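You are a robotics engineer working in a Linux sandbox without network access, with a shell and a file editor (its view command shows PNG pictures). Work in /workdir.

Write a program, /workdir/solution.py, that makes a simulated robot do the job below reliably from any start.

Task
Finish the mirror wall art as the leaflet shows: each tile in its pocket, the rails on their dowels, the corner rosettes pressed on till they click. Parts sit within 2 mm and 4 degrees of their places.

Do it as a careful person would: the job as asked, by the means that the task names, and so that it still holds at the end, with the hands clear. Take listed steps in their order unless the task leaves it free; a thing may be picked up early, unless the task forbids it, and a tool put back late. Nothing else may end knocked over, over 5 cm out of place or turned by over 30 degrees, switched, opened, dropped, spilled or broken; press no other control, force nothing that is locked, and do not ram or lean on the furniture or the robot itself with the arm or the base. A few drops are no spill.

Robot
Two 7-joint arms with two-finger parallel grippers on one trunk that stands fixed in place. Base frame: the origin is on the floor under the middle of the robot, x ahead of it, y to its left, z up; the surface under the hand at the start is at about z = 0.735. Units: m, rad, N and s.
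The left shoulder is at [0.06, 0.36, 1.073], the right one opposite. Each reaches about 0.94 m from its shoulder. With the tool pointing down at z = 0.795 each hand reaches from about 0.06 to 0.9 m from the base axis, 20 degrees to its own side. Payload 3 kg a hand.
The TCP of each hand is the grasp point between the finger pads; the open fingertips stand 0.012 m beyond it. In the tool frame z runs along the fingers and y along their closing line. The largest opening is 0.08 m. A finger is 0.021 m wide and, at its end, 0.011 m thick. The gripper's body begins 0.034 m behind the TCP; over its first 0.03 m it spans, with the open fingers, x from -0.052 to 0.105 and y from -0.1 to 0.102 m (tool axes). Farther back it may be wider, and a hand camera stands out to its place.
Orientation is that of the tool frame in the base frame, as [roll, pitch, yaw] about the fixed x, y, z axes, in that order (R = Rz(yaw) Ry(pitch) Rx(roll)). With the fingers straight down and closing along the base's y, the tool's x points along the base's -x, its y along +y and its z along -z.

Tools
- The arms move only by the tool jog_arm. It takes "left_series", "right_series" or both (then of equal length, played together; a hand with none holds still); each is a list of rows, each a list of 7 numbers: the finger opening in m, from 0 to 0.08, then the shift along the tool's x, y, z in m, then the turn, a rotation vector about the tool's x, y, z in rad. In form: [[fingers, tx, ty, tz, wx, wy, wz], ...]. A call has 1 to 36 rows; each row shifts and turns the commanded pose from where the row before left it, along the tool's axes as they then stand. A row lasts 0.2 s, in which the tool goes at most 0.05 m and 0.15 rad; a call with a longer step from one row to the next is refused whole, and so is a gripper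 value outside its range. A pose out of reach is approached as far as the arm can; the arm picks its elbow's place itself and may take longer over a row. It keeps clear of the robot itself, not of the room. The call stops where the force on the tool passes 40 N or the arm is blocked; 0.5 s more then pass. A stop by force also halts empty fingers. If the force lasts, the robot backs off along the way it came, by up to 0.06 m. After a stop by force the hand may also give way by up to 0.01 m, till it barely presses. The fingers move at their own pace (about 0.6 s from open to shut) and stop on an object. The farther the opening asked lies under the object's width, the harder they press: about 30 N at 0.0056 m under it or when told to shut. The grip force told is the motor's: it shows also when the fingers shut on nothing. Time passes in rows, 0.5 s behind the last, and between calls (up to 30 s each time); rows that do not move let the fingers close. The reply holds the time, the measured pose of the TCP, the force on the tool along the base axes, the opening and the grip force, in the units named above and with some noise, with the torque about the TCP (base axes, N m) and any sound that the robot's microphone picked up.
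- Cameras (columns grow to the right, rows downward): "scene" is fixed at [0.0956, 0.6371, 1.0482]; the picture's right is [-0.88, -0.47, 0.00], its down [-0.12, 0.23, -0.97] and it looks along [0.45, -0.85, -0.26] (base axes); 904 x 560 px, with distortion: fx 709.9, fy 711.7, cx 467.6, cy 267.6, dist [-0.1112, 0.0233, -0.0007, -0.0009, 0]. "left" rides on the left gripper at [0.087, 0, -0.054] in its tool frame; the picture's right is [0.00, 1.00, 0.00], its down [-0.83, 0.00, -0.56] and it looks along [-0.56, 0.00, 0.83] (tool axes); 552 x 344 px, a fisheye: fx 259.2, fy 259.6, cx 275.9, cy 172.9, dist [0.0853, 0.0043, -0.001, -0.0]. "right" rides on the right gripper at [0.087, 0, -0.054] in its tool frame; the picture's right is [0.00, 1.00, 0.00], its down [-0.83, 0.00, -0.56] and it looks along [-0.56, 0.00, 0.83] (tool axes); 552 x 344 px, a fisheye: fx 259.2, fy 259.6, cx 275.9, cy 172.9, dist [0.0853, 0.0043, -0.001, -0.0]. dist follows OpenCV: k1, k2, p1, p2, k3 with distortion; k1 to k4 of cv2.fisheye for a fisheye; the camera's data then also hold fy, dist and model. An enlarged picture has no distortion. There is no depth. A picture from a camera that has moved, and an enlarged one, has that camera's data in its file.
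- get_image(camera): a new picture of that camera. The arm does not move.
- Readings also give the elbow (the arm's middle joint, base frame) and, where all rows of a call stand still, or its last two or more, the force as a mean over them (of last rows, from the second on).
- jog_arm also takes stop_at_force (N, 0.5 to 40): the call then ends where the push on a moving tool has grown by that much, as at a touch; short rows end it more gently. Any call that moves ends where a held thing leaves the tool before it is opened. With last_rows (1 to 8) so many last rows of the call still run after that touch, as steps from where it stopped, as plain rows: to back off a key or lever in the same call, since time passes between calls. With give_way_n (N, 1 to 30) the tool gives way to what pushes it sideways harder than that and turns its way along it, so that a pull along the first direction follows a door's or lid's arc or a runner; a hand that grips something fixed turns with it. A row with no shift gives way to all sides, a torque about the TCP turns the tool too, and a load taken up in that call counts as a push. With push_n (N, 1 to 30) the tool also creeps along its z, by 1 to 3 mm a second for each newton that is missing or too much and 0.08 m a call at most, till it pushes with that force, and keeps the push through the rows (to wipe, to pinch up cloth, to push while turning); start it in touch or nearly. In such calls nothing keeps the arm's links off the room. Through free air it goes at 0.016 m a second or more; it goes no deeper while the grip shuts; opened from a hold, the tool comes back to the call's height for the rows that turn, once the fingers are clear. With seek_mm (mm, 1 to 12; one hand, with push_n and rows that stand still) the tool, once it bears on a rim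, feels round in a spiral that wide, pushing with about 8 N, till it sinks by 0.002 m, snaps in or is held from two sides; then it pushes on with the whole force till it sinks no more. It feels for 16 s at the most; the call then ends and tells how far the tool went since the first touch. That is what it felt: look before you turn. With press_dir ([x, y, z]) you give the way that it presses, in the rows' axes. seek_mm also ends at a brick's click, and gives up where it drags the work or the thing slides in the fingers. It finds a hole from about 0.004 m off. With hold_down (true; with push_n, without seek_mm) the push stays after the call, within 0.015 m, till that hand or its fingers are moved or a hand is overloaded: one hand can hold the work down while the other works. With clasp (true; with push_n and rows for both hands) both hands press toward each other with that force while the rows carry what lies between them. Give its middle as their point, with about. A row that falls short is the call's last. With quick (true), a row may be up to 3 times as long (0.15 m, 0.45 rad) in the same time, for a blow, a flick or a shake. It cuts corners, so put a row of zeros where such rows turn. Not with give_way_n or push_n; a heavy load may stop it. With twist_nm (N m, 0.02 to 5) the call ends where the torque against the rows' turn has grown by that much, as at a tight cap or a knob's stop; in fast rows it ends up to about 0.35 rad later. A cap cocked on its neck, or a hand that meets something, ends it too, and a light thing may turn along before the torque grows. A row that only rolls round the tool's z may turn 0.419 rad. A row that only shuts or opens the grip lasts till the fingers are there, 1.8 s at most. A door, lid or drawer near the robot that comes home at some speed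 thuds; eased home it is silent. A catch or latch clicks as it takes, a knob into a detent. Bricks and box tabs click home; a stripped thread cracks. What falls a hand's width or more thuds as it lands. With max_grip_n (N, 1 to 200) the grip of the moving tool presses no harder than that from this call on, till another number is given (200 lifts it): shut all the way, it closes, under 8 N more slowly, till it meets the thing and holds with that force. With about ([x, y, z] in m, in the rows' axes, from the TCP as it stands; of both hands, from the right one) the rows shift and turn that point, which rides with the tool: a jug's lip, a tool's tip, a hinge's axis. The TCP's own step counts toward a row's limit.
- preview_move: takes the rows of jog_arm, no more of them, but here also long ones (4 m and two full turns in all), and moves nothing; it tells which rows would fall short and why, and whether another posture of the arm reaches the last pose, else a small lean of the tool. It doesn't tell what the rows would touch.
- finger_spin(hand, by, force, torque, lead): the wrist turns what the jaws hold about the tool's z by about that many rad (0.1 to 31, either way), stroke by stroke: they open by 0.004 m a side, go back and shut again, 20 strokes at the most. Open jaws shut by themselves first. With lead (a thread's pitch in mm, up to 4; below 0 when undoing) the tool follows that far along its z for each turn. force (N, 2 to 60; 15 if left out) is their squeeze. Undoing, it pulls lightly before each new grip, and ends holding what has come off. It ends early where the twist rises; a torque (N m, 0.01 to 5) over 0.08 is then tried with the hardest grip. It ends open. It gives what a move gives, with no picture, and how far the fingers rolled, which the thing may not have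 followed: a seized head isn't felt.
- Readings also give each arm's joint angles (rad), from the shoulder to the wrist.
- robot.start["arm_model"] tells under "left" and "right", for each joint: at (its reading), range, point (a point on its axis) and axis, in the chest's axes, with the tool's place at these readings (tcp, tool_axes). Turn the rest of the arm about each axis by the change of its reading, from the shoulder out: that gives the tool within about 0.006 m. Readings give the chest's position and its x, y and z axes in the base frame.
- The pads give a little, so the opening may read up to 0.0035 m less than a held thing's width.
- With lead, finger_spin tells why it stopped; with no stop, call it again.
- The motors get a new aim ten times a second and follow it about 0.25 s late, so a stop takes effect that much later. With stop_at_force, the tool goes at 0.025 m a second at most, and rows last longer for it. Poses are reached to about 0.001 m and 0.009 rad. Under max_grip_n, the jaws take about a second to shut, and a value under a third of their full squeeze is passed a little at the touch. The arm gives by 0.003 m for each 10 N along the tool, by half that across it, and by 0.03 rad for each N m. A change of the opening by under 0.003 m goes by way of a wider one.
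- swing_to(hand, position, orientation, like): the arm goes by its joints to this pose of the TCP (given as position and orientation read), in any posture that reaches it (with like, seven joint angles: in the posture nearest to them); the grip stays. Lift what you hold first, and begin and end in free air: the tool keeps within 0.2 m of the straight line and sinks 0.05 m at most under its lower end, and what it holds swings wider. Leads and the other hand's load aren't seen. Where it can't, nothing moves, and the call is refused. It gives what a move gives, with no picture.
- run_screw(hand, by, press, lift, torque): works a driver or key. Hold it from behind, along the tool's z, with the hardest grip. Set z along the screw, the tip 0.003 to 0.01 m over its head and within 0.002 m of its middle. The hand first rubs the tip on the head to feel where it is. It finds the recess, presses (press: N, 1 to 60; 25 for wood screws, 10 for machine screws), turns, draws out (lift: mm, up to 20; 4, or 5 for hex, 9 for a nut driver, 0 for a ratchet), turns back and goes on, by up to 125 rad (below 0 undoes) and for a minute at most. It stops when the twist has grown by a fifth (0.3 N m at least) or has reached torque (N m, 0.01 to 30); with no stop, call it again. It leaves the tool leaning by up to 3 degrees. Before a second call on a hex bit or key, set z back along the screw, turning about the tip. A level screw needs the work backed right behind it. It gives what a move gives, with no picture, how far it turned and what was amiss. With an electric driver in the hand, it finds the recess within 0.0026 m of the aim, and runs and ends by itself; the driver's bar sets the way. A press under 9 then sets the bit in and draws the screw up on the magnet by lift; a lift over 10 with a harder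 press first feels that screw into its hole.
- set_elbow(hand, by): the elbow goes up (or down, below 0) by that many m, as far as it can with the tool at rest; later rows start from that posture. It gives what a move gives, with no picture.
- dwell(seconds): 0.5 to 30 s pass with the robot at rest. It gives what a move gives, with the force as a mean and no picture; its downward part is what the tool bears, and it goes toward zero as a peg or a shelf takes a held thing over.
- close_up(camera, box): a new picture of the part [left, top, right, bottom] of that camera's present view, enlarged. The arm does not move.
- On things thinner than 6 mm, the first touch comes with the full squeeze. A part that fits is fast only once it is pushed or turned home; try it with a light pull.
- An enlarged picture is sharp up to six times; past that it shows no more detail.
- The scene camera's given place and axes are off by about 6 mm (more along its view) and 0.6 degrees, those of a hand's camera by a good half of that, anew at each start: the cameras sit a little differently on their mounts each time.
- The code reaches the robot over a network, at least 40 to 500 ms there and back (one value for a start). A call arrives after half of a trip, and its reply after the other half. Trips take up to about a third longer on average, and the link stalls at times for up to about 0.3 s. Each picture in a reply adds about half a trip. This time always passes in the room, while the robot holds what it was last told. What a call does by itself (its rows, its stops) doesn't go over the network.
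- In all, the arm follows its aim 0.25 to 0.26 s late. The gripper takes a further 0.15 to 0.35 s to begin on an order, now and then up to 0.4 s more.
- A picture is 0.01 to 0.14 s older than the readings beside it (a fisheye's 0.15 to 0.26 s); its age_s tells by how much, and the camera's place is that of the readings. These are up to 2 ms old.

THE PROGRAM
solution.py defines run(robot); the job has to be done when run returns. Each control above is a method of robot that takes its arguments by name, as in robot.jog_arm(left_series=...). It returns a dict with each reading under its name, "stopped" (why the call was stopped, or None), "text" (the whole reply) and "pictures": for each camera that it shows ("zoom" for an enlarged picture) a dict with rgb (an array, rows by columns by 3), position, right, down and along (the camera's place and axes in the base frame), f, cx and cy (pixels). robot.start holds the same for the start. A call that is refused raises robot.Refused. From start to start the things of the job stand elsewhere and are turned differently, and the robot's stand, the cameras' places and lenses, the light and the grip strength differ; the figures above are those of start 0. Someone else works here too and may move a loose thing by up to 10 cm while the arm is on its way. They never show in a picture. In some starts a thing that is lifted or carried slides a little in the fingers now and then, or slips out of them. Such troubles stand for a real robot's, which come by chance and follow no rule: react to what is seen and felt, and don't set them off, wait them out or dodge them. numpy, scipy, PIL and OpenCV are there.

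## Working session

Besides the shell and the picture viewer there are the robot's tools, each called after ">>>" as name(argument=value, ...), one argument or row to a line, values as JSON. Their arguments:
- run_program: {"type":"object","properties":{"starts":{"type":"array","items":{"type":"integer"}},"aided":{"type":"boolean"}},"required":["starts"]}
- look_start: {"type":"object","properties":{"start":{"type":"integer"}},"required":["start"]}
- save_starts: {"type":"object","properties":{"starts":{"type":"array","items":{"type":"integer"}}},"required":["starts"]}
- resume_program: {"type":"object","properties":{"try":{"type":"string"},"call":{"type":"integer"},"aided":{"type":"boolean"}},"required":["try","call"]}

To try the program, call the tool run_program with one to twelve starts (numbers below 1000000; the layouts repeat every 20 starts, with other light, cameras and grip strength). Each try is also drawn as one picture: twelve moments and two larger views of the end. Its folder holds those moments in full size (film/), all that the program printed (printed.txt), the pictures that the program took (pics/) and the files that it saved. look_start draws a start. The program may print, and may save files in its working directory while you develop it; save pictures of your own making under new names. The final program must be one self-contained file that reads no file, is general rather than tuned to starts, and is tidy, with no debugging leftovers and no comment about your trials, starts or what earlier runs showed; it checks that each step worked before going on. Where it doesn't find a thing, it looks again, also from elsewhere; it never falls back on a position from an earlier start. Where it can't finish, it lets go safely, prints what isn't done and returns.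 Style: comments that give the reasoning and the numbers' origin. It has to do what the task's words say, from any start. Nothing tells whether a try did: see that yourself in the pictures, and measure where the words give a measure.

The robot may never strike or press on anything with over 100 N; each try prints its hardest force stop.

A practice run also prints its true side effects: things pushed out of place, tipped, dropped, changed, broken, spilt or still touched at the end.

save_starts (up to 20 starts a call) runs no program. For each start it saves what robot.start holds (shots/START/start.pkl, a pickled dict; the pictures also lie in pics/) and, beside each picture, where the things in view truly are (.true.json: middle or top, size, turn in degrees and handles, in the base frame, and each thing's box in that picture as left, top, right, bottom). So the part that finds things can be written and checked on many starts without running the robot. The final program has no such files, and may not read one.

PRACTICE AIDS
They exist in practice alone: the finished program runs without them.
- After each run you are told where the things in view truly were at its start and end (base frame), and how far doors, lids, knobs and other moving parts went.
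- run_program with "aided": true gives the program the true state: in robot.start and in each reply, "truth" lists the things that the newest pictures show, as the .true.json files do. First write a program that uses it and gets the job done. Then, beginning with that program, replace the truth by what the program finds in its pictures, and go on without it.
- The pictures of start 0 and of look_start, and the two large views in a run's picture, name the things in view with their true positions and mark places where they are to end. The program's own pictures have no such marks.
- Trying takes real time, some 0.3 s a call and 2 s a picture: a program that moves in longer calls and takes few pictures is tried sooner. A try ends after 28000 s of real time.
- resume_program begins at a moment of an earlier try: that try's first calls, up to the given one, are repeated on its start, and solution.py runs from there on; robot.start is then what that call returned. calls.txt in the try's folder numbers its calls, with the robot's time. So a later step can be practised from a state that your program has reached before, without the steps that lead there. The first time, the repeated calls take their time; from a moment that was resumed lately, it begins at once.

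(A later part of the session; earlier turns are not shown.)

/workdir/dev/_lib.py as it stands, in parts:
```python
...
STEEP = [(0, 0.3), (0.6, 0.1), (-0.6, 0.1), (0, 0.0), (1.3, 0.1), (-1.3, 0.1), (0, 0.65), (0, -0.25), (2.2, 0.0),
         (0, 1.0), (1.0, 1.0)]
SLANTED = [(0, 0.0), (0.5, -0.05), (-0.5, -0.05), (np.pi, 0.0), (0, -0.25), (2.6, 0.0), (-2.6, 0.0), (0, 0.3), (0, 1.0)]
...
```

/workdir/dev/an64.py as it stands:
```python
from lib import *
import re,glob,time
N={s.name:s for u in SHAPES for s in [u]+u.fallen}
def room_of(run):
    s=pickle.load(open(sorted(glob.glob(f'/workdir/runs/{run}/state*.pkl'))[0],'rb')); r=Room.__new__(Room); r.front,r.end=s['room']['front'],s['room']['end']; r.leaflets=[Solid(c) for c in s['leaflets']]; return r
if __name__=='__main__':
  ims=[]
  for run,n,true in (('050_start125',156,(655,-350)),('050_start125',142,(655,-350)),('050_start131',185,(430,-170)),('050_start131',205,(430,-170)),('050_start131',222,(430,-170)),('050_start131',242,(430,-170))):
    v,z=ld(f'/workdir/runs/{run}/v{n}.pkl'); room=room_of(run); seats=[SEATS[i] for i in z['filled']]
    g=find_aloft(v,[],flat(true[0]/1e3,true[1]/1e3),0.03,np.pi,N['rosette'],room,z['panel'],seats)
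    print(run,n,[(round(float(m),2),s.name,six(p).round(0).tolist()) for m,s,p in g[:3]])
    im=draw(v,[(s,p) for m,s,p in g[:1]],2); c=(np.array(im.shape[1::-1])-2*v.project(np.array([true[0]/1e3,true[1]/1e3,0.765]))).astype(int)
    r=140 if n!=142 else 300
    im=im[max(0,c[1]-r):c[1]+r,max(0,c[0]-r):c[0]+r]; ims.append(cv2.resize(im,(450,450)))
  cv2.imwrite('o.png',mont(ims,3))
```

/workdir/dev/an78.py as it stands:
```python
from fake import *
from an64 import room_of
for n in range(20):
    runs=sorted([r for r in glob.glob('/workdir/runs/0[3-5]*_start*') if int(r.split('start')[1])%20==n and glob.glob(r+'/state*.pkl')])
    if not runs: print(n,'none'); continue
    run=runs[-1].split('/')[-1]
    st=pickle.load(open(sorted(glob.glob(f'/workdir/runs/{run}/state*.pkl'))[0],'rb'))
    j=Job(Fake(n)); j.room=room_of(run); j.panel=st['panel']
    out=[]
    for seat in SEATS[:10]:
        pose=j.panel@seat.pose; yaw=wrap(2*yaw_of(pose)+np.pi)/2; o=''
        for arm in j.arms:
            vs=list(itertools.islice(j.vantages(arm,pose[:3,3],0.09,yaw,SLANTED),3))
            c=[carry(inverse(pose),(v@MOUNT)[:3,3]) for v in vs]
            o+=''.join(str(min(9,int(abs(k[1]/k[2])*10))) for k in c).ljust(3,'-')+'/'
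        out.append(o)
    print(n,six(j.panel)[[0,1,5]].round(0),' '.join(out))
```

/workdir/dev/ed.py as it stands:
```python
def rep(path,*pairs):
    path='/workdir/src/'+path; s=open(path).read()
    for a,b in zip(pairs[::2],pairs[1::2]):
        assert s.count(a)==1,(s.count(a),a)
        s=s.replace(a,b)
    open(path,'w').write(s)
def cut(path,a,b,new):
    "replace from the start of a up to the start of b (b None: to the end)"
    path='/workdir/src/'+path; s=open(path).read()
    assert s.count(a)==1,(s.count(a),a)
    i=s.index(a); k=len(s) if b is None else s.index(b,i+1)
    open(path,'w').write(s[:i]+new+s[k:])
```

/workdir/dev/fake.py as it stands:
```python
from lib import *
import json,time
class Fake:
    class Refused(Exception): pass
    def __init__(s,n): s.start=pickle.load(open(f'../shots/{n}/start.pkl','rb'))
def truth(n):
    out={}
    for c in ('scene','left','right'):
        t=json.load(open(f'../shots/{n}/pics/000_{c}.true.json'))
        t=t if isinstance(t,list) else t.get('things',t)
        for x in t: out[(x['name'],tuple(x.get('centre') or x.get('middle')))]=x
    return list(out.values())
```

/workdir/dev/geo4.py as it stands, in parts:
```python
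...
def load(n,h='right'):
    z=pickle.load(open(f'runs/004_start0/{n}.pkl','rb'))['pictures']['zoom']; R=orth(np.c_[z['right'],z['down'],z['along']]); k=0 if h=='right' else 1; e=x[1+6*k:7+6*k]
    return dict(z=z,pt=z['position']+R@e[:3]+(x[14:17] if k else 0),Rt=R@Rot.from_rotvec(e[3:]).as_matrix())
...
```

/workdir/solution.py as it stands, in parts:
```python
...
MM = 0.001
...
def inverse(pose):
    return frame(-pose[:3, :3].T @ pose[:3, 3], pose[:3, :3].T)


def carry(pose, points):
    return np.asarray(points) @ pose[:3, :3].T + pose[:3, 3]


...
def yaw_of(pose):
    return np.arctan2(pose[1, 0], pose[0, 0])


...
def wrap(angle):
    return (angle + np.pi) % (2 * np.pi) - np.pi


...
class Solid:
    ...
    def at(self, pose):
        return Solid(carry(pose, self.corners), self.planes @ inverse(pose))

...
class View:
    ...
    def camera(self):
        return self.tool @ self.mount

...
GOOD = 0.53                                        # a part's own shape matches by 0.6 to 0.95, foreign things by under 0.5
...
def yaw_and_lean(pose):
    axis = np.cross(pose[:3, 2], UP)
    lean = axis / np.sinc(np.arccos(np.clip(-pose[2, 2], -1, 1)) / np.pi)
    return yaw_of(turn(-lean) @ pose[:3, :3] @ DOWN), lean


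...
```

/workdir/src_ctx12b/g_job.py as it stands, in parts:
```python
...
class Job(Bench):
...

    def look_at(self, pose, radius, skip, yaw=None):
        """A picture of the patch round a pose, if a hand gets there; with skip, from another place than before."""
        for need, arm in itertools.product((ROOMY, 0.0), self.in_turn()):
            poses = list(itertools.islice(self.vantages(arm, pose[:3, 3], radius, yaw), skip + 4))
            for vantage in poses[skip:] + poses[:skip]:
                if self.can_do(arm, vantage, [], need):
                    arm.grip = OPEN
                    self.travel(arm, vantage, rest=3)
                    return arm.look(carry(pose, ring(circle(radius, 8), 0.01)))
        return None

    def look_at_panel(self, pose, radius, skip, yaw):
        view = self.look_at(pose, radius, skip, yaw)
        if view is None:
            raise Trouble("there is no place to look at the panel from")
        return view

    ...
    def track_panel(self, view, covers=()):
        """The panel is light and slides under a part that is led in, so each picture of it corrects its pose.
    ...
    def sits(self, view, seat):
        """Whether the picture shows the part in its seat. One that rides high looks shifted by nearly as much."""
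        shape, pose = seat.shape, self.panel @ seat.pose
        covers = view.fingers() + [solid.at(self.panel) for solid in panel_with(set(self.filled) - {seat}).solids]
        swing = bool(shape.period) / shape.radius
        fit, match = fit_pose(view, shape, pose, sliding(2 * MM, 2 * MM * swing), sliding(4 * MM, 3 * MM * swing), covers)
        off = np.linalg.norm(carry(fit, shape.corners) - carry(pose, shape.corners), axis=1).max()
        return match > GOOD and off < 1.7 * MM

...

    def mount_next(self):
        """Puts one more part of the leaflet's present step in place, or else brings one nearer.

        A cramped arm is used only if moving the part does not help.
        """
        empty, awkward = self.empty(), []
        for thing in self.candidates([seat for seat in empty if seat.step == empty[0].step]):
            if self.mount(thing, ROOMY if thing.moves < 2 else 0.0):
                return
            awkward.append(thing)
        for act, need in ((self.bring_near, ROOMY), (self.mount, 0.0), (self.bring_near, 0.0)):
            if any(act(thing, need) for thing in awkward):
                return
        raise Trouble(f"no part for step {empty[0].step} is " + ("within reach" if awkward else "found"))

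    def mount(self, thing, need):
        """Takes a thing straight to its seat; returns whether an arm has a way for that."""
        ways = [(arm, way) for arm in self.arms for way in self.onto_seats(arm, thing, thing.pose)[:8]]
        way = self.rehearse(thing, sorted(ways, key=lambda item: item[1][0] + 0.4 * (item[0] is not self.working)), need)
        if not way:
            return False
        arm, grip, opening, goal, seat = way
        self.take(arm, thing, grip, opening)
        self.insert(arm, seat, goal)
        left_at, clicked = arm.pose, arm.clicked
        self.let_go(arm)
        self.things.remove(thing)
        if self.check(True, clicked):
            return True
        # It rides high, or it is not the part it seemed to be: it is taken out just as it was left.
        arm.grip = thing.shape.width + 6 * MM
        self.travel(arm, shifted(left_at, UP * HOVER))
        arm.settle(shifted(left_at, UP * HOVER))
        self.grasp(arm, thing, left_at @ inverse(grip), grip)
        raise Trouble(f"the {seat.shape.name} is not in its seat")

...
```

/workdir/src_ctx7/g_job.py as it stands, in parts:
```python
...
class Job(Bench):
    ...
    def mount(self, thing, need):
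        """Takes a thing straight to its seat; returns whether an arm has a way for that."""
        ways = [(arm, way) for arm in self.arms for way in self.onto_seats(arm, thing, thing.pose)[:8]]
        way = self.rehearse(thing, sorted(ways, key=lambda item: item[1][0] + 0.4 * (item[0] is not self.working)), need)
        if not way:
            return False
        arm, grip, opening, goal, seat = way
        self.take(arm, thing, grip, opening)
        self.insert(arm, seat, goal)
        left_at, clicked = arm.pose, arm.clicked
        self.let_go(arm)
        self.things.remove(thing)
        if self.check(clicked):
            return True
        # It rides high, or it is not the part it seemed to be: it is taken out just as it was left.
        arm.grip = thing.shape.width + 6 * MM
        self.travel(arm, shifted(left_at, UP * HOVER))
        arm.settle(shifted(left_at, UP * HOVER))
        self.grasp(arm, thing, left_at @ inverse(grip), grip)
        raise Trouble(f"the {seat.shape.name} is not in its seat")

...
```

```bash
cd /workdir/dev; sed -i 's/j.panel=st\[.panel.\]/j.panel=st["panel"]; j.room.wall=block((-1,2),(-2,j.room.end-2*MM),(0,2)); j.room.slab=block((-1,2),(-2,2),(0,TABLE))/' an78.py; time python an78.py
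```

```text
0 [ 496. -216.   87.] 666/696/ 666/669/ 666/666/ 666/666/ 666/669/ 666/666/ 666/666/ 666/669/ 666/666/ 666/666/
1 [ 414. -267.  -93.] 666/666/ 653/666/ 535/666/ 535/696/ 666/666/ 666/666/ 666/666/ 534/666/ 534/666/ 534/665/
2 [ 520. -246.  -91.] 666/666/ 666/666/ 666/669/ 666/669/ 666/666/ 666/669/ 666/669/ 666/666/ 666/669/ 666/669/
3 [ 528. -231.   86.] 666/669/ 666/669/ 666/666/ 666/666/ 666/696/ 666/669/ 666/666/ 666/669/ 666/669/ 666/666/
4 [ 355. -243.  -87.] 653/665/ 653/665/ 534/665/ 535/665/ 665/666/ 653/666/ 535/666/ 346/665/ 345/665/ 345/665/
5 [ 525. -230.  -90.] 666/666/ 666/666/ 666/669/ 666/669/ 666/666/ 666/666/ 666/669/ 666/666/ 666/669/ 666/696/
6 [ 341. -179.  -92.] 666/666/ 653/666/ 653/666/ 653/666/ 666/666/ 666/666/ 653/666/ 653/666/ 634/666/ 346/666/
7 [ 424. -227.  -84.] 666/666/ 666/666/ 666/666/ 666/665/ 666/666/ 666/666/ 666/666/ 534/665/ 534/665/ 534/665/
8 [ 554. -289.  -88.] 666/669/ 666/696/ 666/66-/ 666/---/ 666/669/ 666/696/ 666/66-/ 666/696/ 666/66-/ 666/---/
9 [ 436. -238.  -90.] 666/666/ 666/666/ 666/666/ 666/669/ 666/666/ 666/666/ 666/666/ 653/666/ 534/666/ 535/665/
10 [ 563. -287.  -89.] 666/669/ 666/696/ 666/66-/ 666/---/ 666/669/ 666/696/ 666/6--/ 666/696/ 666/66-/ 666/---/
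11 [ 362. -189.  -88.] 666/666/ 653/666/ 653/666/ 535/666/ 666/666/ 666/666/ 666/666/ 653/665/ 653/665/ 534/665/
12 [ 345. -180.  -88.] 665/666/ 653/666/ 653/666/ 535/666/ 666/666/ 666/666/ 666/666/ 653/665/ 634/665/ 345/665/
13 [ 350. -175.  -90.] 666/666/ 653/666/ 653/666/ 535/666/ 666/666/ 666/666/ 666/666/ 653/666/ 634/665/ 634/665/
14 [ 375. -180.  -90.] 666/666/ 665/666/ 653/666/ 535/666/ 666/666/ 666/666/ 666/666/ 653/666/ 653/666/ 534/666/
15 [ 410. -207.  -91.] 666/666/ 666/666/ 665/666/ 535/666/ 666/666/ 666/666/ 666/666/ 653/666/ 653/666/ 534/666/
16 [ 466. -294.  -92.] 666/666/ 666/666/ 666/696/ 666/6--/ 666/666/ 666/669/ 666/696/ 534/666/ 534/696/ 665/66-/
17 [ 402. -202.  -87.] 666/666/ 666/666/ 534/666/ 535/666/ 666/666/ 666/666/ 666/666/ 653/666/ 534/666/ 534/666/
18 [ 349. -229.  -91.] 653/666/ 653/666/ 653/666/ 535/666/ 666/666/ 653/666/ 653/666/ 346/665/ 345/665/ 345/665/
19 [ 493. -231.  -87.] 666/666/ 666/666/ 666/669/ 666/696/ 666/666/ 666/666/ 666/669/ 666/666/ 666/666/ 666/666/
real	0m3.990s
user	0m3.750s
sys	0m0.189s
```

```bash
cd /workdir/dev; grep -l "sits.npy" *.py; cat $(grep -l "sits.npy" *.py | head -1); grep -n "sits\|check\|look_at" trace.py
```

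```text
87:_wrap('check',False,lambda j,r,*a:log('  check',j.filled[-1:],r))
```

```bash
cd /workdir/dev; python - <<'E'
import numpy as np
a=np.load('sits.npy',allow_pickle=True); print(a.shape); print(a[:5]); 
E
grep -l "sits" *.py; cat trace.py
```

```text
(1020, 10)
[[-3.06402188e-01  1.22173074e-02  2.29849498e-01  7.14292923e-01
   6.29098490e-01  2.75983070e+00  0.00000000e+00  1.00000000e+00
   1.00000000e+02  2.00000000e+01]
 [ 4.53048393e-01  2.92525587e-01  2.11322276e-01  7.97107537e-01
   5.92220513e-01  2.83765493e+00  3.00000000e+00  1.00000000e+00
   1.00000000e+02  2.30000000e+01]
 [-5.02955665e-01  1.51415903e-02  2.33842321e-01  7.39419353e-01
   2.26517848e+00  2.57317823e+00  3.00000000e+00  0.00000000e+00
   1.00000000e+02  2.70000000e+01]
 [-2.96192408e-01  1.51415903e-02  2.33842321e-01  7.59735136e-01
   6.65583871e-01  2.76167557e+00  2.00000000e+00  1.00000000e+00
   1.00000000e+02  2.70000000e+01]
 [-8.74011142e-02  2.18797406e-02  2.29990648e-01  6.72506207e-01
   7.02195628e-01  2.87326137e+00  0.00000000e+00  0.00000000e+00
   1.00000000e+02  3.10000000e+01]]
_lib.py
kin2.py

# ======== development tracing (not part of the final program)
import pickle,time
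_T=[0.0]; _N=[0]; _C=[0]
def _f(x):
    if isinstance(x,np.ndarray): return (np.r_[x[:3,3]*1e3,np.degrees(yaw_of(x))].round(1).tolist() if x.shape==(4,4) else x.round(3).tolist())
    if isinstance(x,(float,np.floating)): return round(float(x),3)
    if isinstance(x,Thing): return f"<{x.shape and x.shape.name} {x.match:.2f} {x.spot[:2].round(3).tolist()}>"
    if isinstance(x,Seat): return f"seat{SEATS.index(x)}"
    if isinstance(x,Shape): return x.name
    if isinstance(x,Arm): return x.side
    if isinstance(x,View): return f"v{x.n}"
    if isinstance(x,Model): return 'panel'
    if isinstance(x,(list,tuple)): return [_f(y) for y in x[:7]]
    if isinstance(x,Solid): return 's'
    return x
def log(*a):
    with open('log.txt','a') as f: print(f"{_T[0]:.0f}s c{_C[0]}",*[_f(x) for x in a],file=f)
def six(T): return np.r_[T[:3,3]*1e3,np.degrees(turn_of(T))].round(1).tolist()
_look=Arm.look
def look(self,points=None):
    v=_look(self,points); _N[0]+=1; v.n=_N[0]; _C[0]+=1
    pickle.dump(dict(rgb=cv2.imencode('.png',v.rgb.astype(np.uint8))[1],f=v.f,cx=v.centre[0]+.5,cy=v.centre[1]+.5,tool=v.tool,mount=v.mount,opening=v.opening,held=self.held if self.load else None,panel=_J[0].panel,filled=[SEATS.index(s) for s in _J[0].filled]),open(f'v{v.n}.pkl','wb'))
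    return v
Arm.look=look
_read=Arm.read
def read(self,reply):
    _read(self,reply); _T[0]=reply['time']; self.reply=reply
    if reply.get('truth'): _TR[0]=reply['truth']
    if reply is not self.robot.start: _C[0]+=1
    if reply.get('stopped') and 'changed by as much' not in reply['stopped']: log('   STOP',reply['stopped'][:150],self.pose,self.opening)
    with open('joints.txt','a') as f: print(_C[0],round(_T[0]),self.side,_f(self.pose),reply[self.side+'_joint angles'],reply[self.side+'_elbow'],file=f)
    if reply.get('heard'): log('   heard',reply['heard'])
_TR=[None]
Arm.read=read
_cf=Arm.can_follow
def can_follow(self,goals):
    rob=self.robot; got=[]
    class P:
        Refused=rob.Refused
        def preview_move(s,**k):
            try: r=rob.preview_move(**k)
            except Exception as e: got.append(str(e)); raise
            got.append(r['text']); return r
    self.robot=P()
    try: r=_cf(self,goals)
    finally: self.robot=rob
    _C[0]+=1
    if not r: log('   cannot follow',self.side,goals[-1],got[0][:260].replace('\n',' '))
    return r
Arm.can_follow=can_follow
_lower=Arm.lower
def lower(self,depth,force,step=MM):
    z=self.position[2]; r=_lower(self,depth,force,step); log('    lower',round(depth*1e3,1),force,'->',r,round((z-self.position[2])*1e3,1),self.reply[self.side+'_ft_force']); return r
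Arm.lower=lower
_fit=fit_pose; _Q=[0]
def fit_pose(view,model,pose,*a,**k):
    p,m=_fit(view,model,pose,*a,**k)
    if not _Q[0]: log('    fit',view,model,m,six(inverse(pose)@p))
    return p,m
_search=search
def search(*a,**k):
    _Q[0]+=1
    try: return _search(*a,**k)
    finally: _Q[0]-=1
_J=[None]
def _wrap(name,before=True,after=None):
    old=getattr(Job,name)
    def new(self,*a,**k):
        _J[0]=self
        if before: log(name,*a)
        try: r=old(self,*a,**k)
        except Trouble as t:
            if name in('mount_next','survey','free_hands'): log('TROUBLE',str(t))
            raise
        if after: after(self,r,*a)
        return r
    setattr(Job,name,new)
def _dump(j,r):
    log(' room',j.room.front,j.room.end,len(j.room.leaflets),j.panel,' '.join(_f(t) for t in j.things if t.match>0.4),len(j.things))
    pickle.dump(dict(panel=j.panel,end=j.room.end,inland=np.packbits(j.room.inland),leaflets=[l.corners for l in j.room.leaflets],things=[([(m,s.name,p) for m,s,p in t.guesses],t.solid.corners) for t in j.things]),open(f'survey{j.surveys}.pkl','wb'))
_wrap('survey',after=_dump); _wrap('mount_next',False); _wrap('free_hands',False)
_wrap('inspect',False,lambda j,r,t:log(' inspect',f'v{_N[0]}',t,t.settled,t.pose if t.pose is not None else '',[(round(float(m),2),s.name) for m,s,_ in t.guesses[1:2]]))
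_wrap('calibrate',False,lambda j,r,a:log(' mount',a,six(inverse(MOUNT)@a.mount)))
_wrap('take',after=lambda j,r,arm,*a:log('  held',six(arm.held)[:3],'lean',np.linalg.norm(yaw_and_lean(arm.pose)[1]),arm.opening,arm.reply[arm.side+'_grip_force']))
_wrap('push_home',False,lambda j,r,a,seat,goal:log('  push',r,six(inverse(goal)@a.pose@a.held)))
_wrap('check',False,lambda j,r,*a:log('  check',j.filled[-1:],r))
for _n in ('insert','set_down','drag'): _wrap(_n)

def _state(j):
    def arm(a): return dict(mount=None if a.mount is MOUNT else a.mount,reply={k:v for k,v in a.reply.items() if k!='pictures'},grip=a.grip)
    r=j.room
    return dict(start={k:v for k,v in j.arms[0].robot.start.items()},panel=j.panel,filled=[SEATS.index(s) for s in j.filled],surveys=j.surveys,working=j.working.side,
        left=arm(j.arms[1]),right=arm(j.arms[0]),room={k:(np.packbits(v) if getattr(v,'dtype',0)==bool else v) for k,v in r.__dict__.items() if k not in('wall','slab','leaflets')},
        leaflets=[l.corners for l in r.leaflets],wall=r.wall.corners,
        things=[([(m,s.name,p) for m,s,p in t.guesses],t.solid.corners,t.settled,t.looks,t.match,t.shape and t.shape.name,t.pose) for t in j.things],c=_C[0],n=_N[0])
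_mn=Job.mount_next
def _mount_next(self):
    s=_state(self)
    if not os.path.exists('start.pkl'): pickle.dump(s['start'],open('start.pkl','wb'))
    del s['start']; pickle.dump(s,open(f'state{_C[0]}.pkl','wb')); log('state',len(self.filled))
    return _mn(self)
import os
Job.mount_next=_mount_next
_sw=Arm.swing
def swing(self,stage,posture):
    q=self.joints; _sw(self,stage,posture); log('   swing',np.round(q,1).tolist(),'->',np.round(self.joints,1).tolist(),'off',np.abs(self.joints-posture).max())
Arm.swing=swing
_re=Arm.raise_elbow
def raise_elbow(self):
    q=self.joints; _re(self); log('   RAISE ELBOW',np.round(q,1).tolist(),'->',np.round(self.joints,1).tolist())
Arm.raise_elbow=raise_elbow
_fo=Job.follow
_lw=Job.leeway; _LW=[1]
def leeway(self,arm,way,postures=None):
    r=_lw(self,arm,way,postures); _LW[0]=np.max(r); return r
Job.leeway=leeway
def follow(self,arm,goal,rest=2):
    _fo(self,arm,goal,rest)
    if _LW[0]<0.003: log('   follow leeway',_LW[0],arm.joints.round(1),'miss',np.linalg.norm(arm.position-goal[:3,3])*1e3)
Job.follow=follow

_park=Job.park
def park(self,arm): log('  park',arm); _park(self,arm)
Job.park=park
```

```bash
cd /workdir/dev; python - <<'E'
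import numpy as np
a=np.load('sits.npy',allow_pickle=True)
sl=np.abs(a[:,1]); al=np.abs(a[:,0])
for lo,hi in ((0.25,0.4),(0.4,0.55),(0.55,0.8),(0.8,1.5)):
    k=(sl>=lo)&(sl<hi)&(al<0.5)
    if k.sum(): print(lo,hi,k.sum(),'match pct',np.percentile(a[k,3],[1,5,10,50]).round(2),'off',np.percentile(a[k,4],[50,90,95,99]).round(2),'pass',np.mean((a[k,3]>0.58)&(a[k,4]<1.2+1.5*sl[k])).round(2))
E
```

```text
0.25 0.4 116 match pct [0.62 0.65 0.67 0.77] off [0.86 1.29 1.56 1.7 ] pass 0.97
0.4 0.55 65 match pct [0.59 0.63 0.67 0.76] off [0.88 1.5  1.96 3.87] pass 0.94
0.55 0.8 55 match pct [0.67 0.71 0.72 0.78] off [1.06 1.59 1.72 2.12] pass 1.0
0.8 1.5 12 match pct [0.68 0.7  0.73 0.77] off [1.07 1.71 1.73 1.73] pass 1.0
```

```bash
cd /workdir/dev; cat > _e.py <<'E'
from ed import *
rep('g_job.py','''    def look_at(self, pose, radius, skip, yaw=None):''','''    def look_at(self, pose, radius, skip, yaw=None, ways=STEEP):''',
'''radius, yaw), skip + 4))''','''radius, yaw, ways), skip + 4))''',
'''    def look_at_panel(self, pose, radius, skip, yaw):
        view = self.look_at(pose, radius, skip, yaw)
''','''    def look_at_panel(self, pose, radius, skip, yaw, ways=STEEP):
        view = self.look_at(pose, radius, skip, yaw, ways)
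''',
'''if self.check(True, clicked):''','''if self.check(clicked):''')
cut('g_job.py','''        return match > GOOD and off < 1.7 * MM''','''    def mount_next(self):''','''        if shape.kind != "tile":
            return match > GOOD and off < 1.7 * MM
        # From straight above, an empty pocket looks just like its tile. Seen from its long side at a slant of 0.7,
        # a seated tile seems up to 2 mm off, and one that rests an end on the pocket's rim 2.7 to 6 mm.
        _, across, height = np.abs(carry(inverse(pose), view.camera[:3, 3]))
        return across / height > 0.25 and match > GOOD + 0.05 and off < (1.2 + 1.5 * across / height) * MM

    def check(self, clicked=False):
        """Looks at the seat last worked on; returns whether its part is in it.

        A tile can tilt between the fingers and so feel as if it were home. Like a rail it is looked at from
        its long side, where riding high shows best.
        """
        seat, shape = self.open_seat, self.open_seat.shape
        for skip in range(3):
            pose = self.panel @ seat.pose
            yaw = wrap(2 * yaw_of(pose) + np.pi) / 2 if shape.period else yaw_and_lean(self.working.pose)[0]
            view = self.look_at_panel(pose, max(0.09, shape.radius + 0.02), skip, yaw,
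                                      SLANTED if shape.kind == "tile" else STEEP)
            self.track_panel(view, [shape.hull.at(pose)])
            if clicked or self.sits(view, seat):
                self.filled.append(seat)
                break
        self.open_seat = None
        return seat in self.filled

''')
E
python _e.py; cd ..; cat src/[a-y]_*.py > solution.py; awk 'length>125{print FILENAME": "FNR}' solution.py; python -m pyflakes solution.py 2>&1 | head; python -c "import solution"; diff -r src src_ctx12b
```

```text
python3.13: No module named pyflakes
diff -r src/f_plan.py src_ctx12b/f_plan.py
12,15d11
< # Ways to look at a thing: the turn from the yaw that is asked for, and the hand's pitch, which at 0.6 looks straight down.
< STEEP = [(0, 0.3), (0.6, 0.1), (-0.6, 0.1), (0, 0.0), (1.3, 0.1), (-1.3, 0.1), (0, 0.65), (0, -0.25), (2.2, 0.0),
<          (0, 1.0), (1.0, 1.0)]
< SLANTED = [(0, 0.0), (0.5, -0.05), (-0.5, -0.05), (np.pi, 0.0), (0, -0.25), (2.6, 0.0), (-2.6, 0.0), (0, 0.3), (0, 1.0)]
113,114c109,110
<     def vantages(self, arm, target, radius, yaw, ways):
<         """Poses from which the camera has a thing of this size in sight, the nearest first."""
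---
>     def vantages(self, arm, target, radius, yaw=None):
>         """Poses from which the camera has a thing of this size in sight, the nearest and steepest first."""
116c112,114
<         for farther, (by, pitch) in itertools.product((0, 0.06, 0.14), ways):
---
>         for farther, (by, pitch) in itertools.product((0, 0.06, 0.14), (
>                 (0, 0.3), (0.6, 0.1), (-0.6, 0.1), (0, 0.0), (1.3, 0.1), (-1.3, 0.1), (0, 0.65), (0, -0.25),
>                 (2.2, 0.0), (0, 1.0), (1.0, 1.0))):
diff -r src/g_job.py src_ctx12b/g_job.py
86c86
<     def look_at(self, pose, radius, skip, yaw=None, ways=STEEP):
---
>     def look_at(self, pose, radius, skip, yaw=None):
89c89
<             poses = list(itertools.islice(self.vantages(arm, pose[:3, 3], radius, yaw, ways), skip + 4))
---
>             poses = list(itertools.islice(self.vantages(arm, pose[:3, 3], radius, yaw), skip + 4))
97,98c97,98
<     def look_at_panel(self, pose, radius, skip, yaw, ways=STEEP):
<         view = self.look_at(pose, radius, skip, yaw, ways)
---
>     def look_at_panel(self, pose, radius, skip, yaw):
>         view = self.look_at(pose, radius, skip, yaw)
492,497c492
<         if shape.kind != "tile":
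<             return match > GOOD and off < 1.7 * MM
<         # From straight above, an empty pocket looks just like its tile. Seen from its long side at a slant of 0.7,
<         # a seated tile seems up to 2 mm off, and one that rests an end on the pocket's rim 2.7 to 6 mm.
<         _, across, height = np.abs(carry(inverse(pose), view.camera[:3, 3]))
<         return across / height > 0.25 and match > GOOD + 0.05 and off < (1.2 + 1.5 * across / height) * MM
---
>         return match > GOOD and off < 1.7 * MM
499c494
<     def check(self, clicked=False):
---
>     def check(self, felt=False, clicked=False):
502,503c497,498
<         A tile can tilt between the fingers and so feel as if it were home. Like a rail it is looked at from
<         its long side, where riding high shows best.
---
>         Unless a tile was felt to go in, the look is from its long side, where riding high shows best,
>         and counts only at a slant: from straight above, an empty pocket looks just like its tile.
508,510c503,505
<             yaw = wrap(2 * yaw_of(pose) + np.pi) / 2 if shape.period else yaw_and_lean(self.working.pose)[0]
<             view = self.look_at_panel(pose, max(0.09, shape.radius + 0.02), skip, yaw,
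<                                       SLANTED if shape.kind == "tile" else STEEP)
---
>             across = shape.kind == "rail" or (shape.kind == "tile" and not felt)
>             yaw = wrap(2 * yaw_of(pose) + np.pi) / 2 if across else yaw_and_lean(self.working.pose)[0]
>             view = self.look_at_panel(pose, max(0.09, shape.radius + 0.02), skip, yaw)
512c507,508
<             if clicked or self.sits(view, seat):
---
>             slant = apart(view.camera[:3, 3], pose[:3, 3]) / (view.camera[2, 3] - pose[2, 3])
>             if clicked or (self.sits(view, seat) and (felt or shape.kind != "tile" or slant > 0.25)):
545c541
<         if self.check(clicked):
---
>         if self.check(True, clicked):
```

```bash
cd /workdir; cp -r src src_ctx13a; md5sum solution.py; grep -c "development tracing" solution.py
```

```text
ec86447ad7380cd2ecb49e0dd130a367  solution.py
0
```

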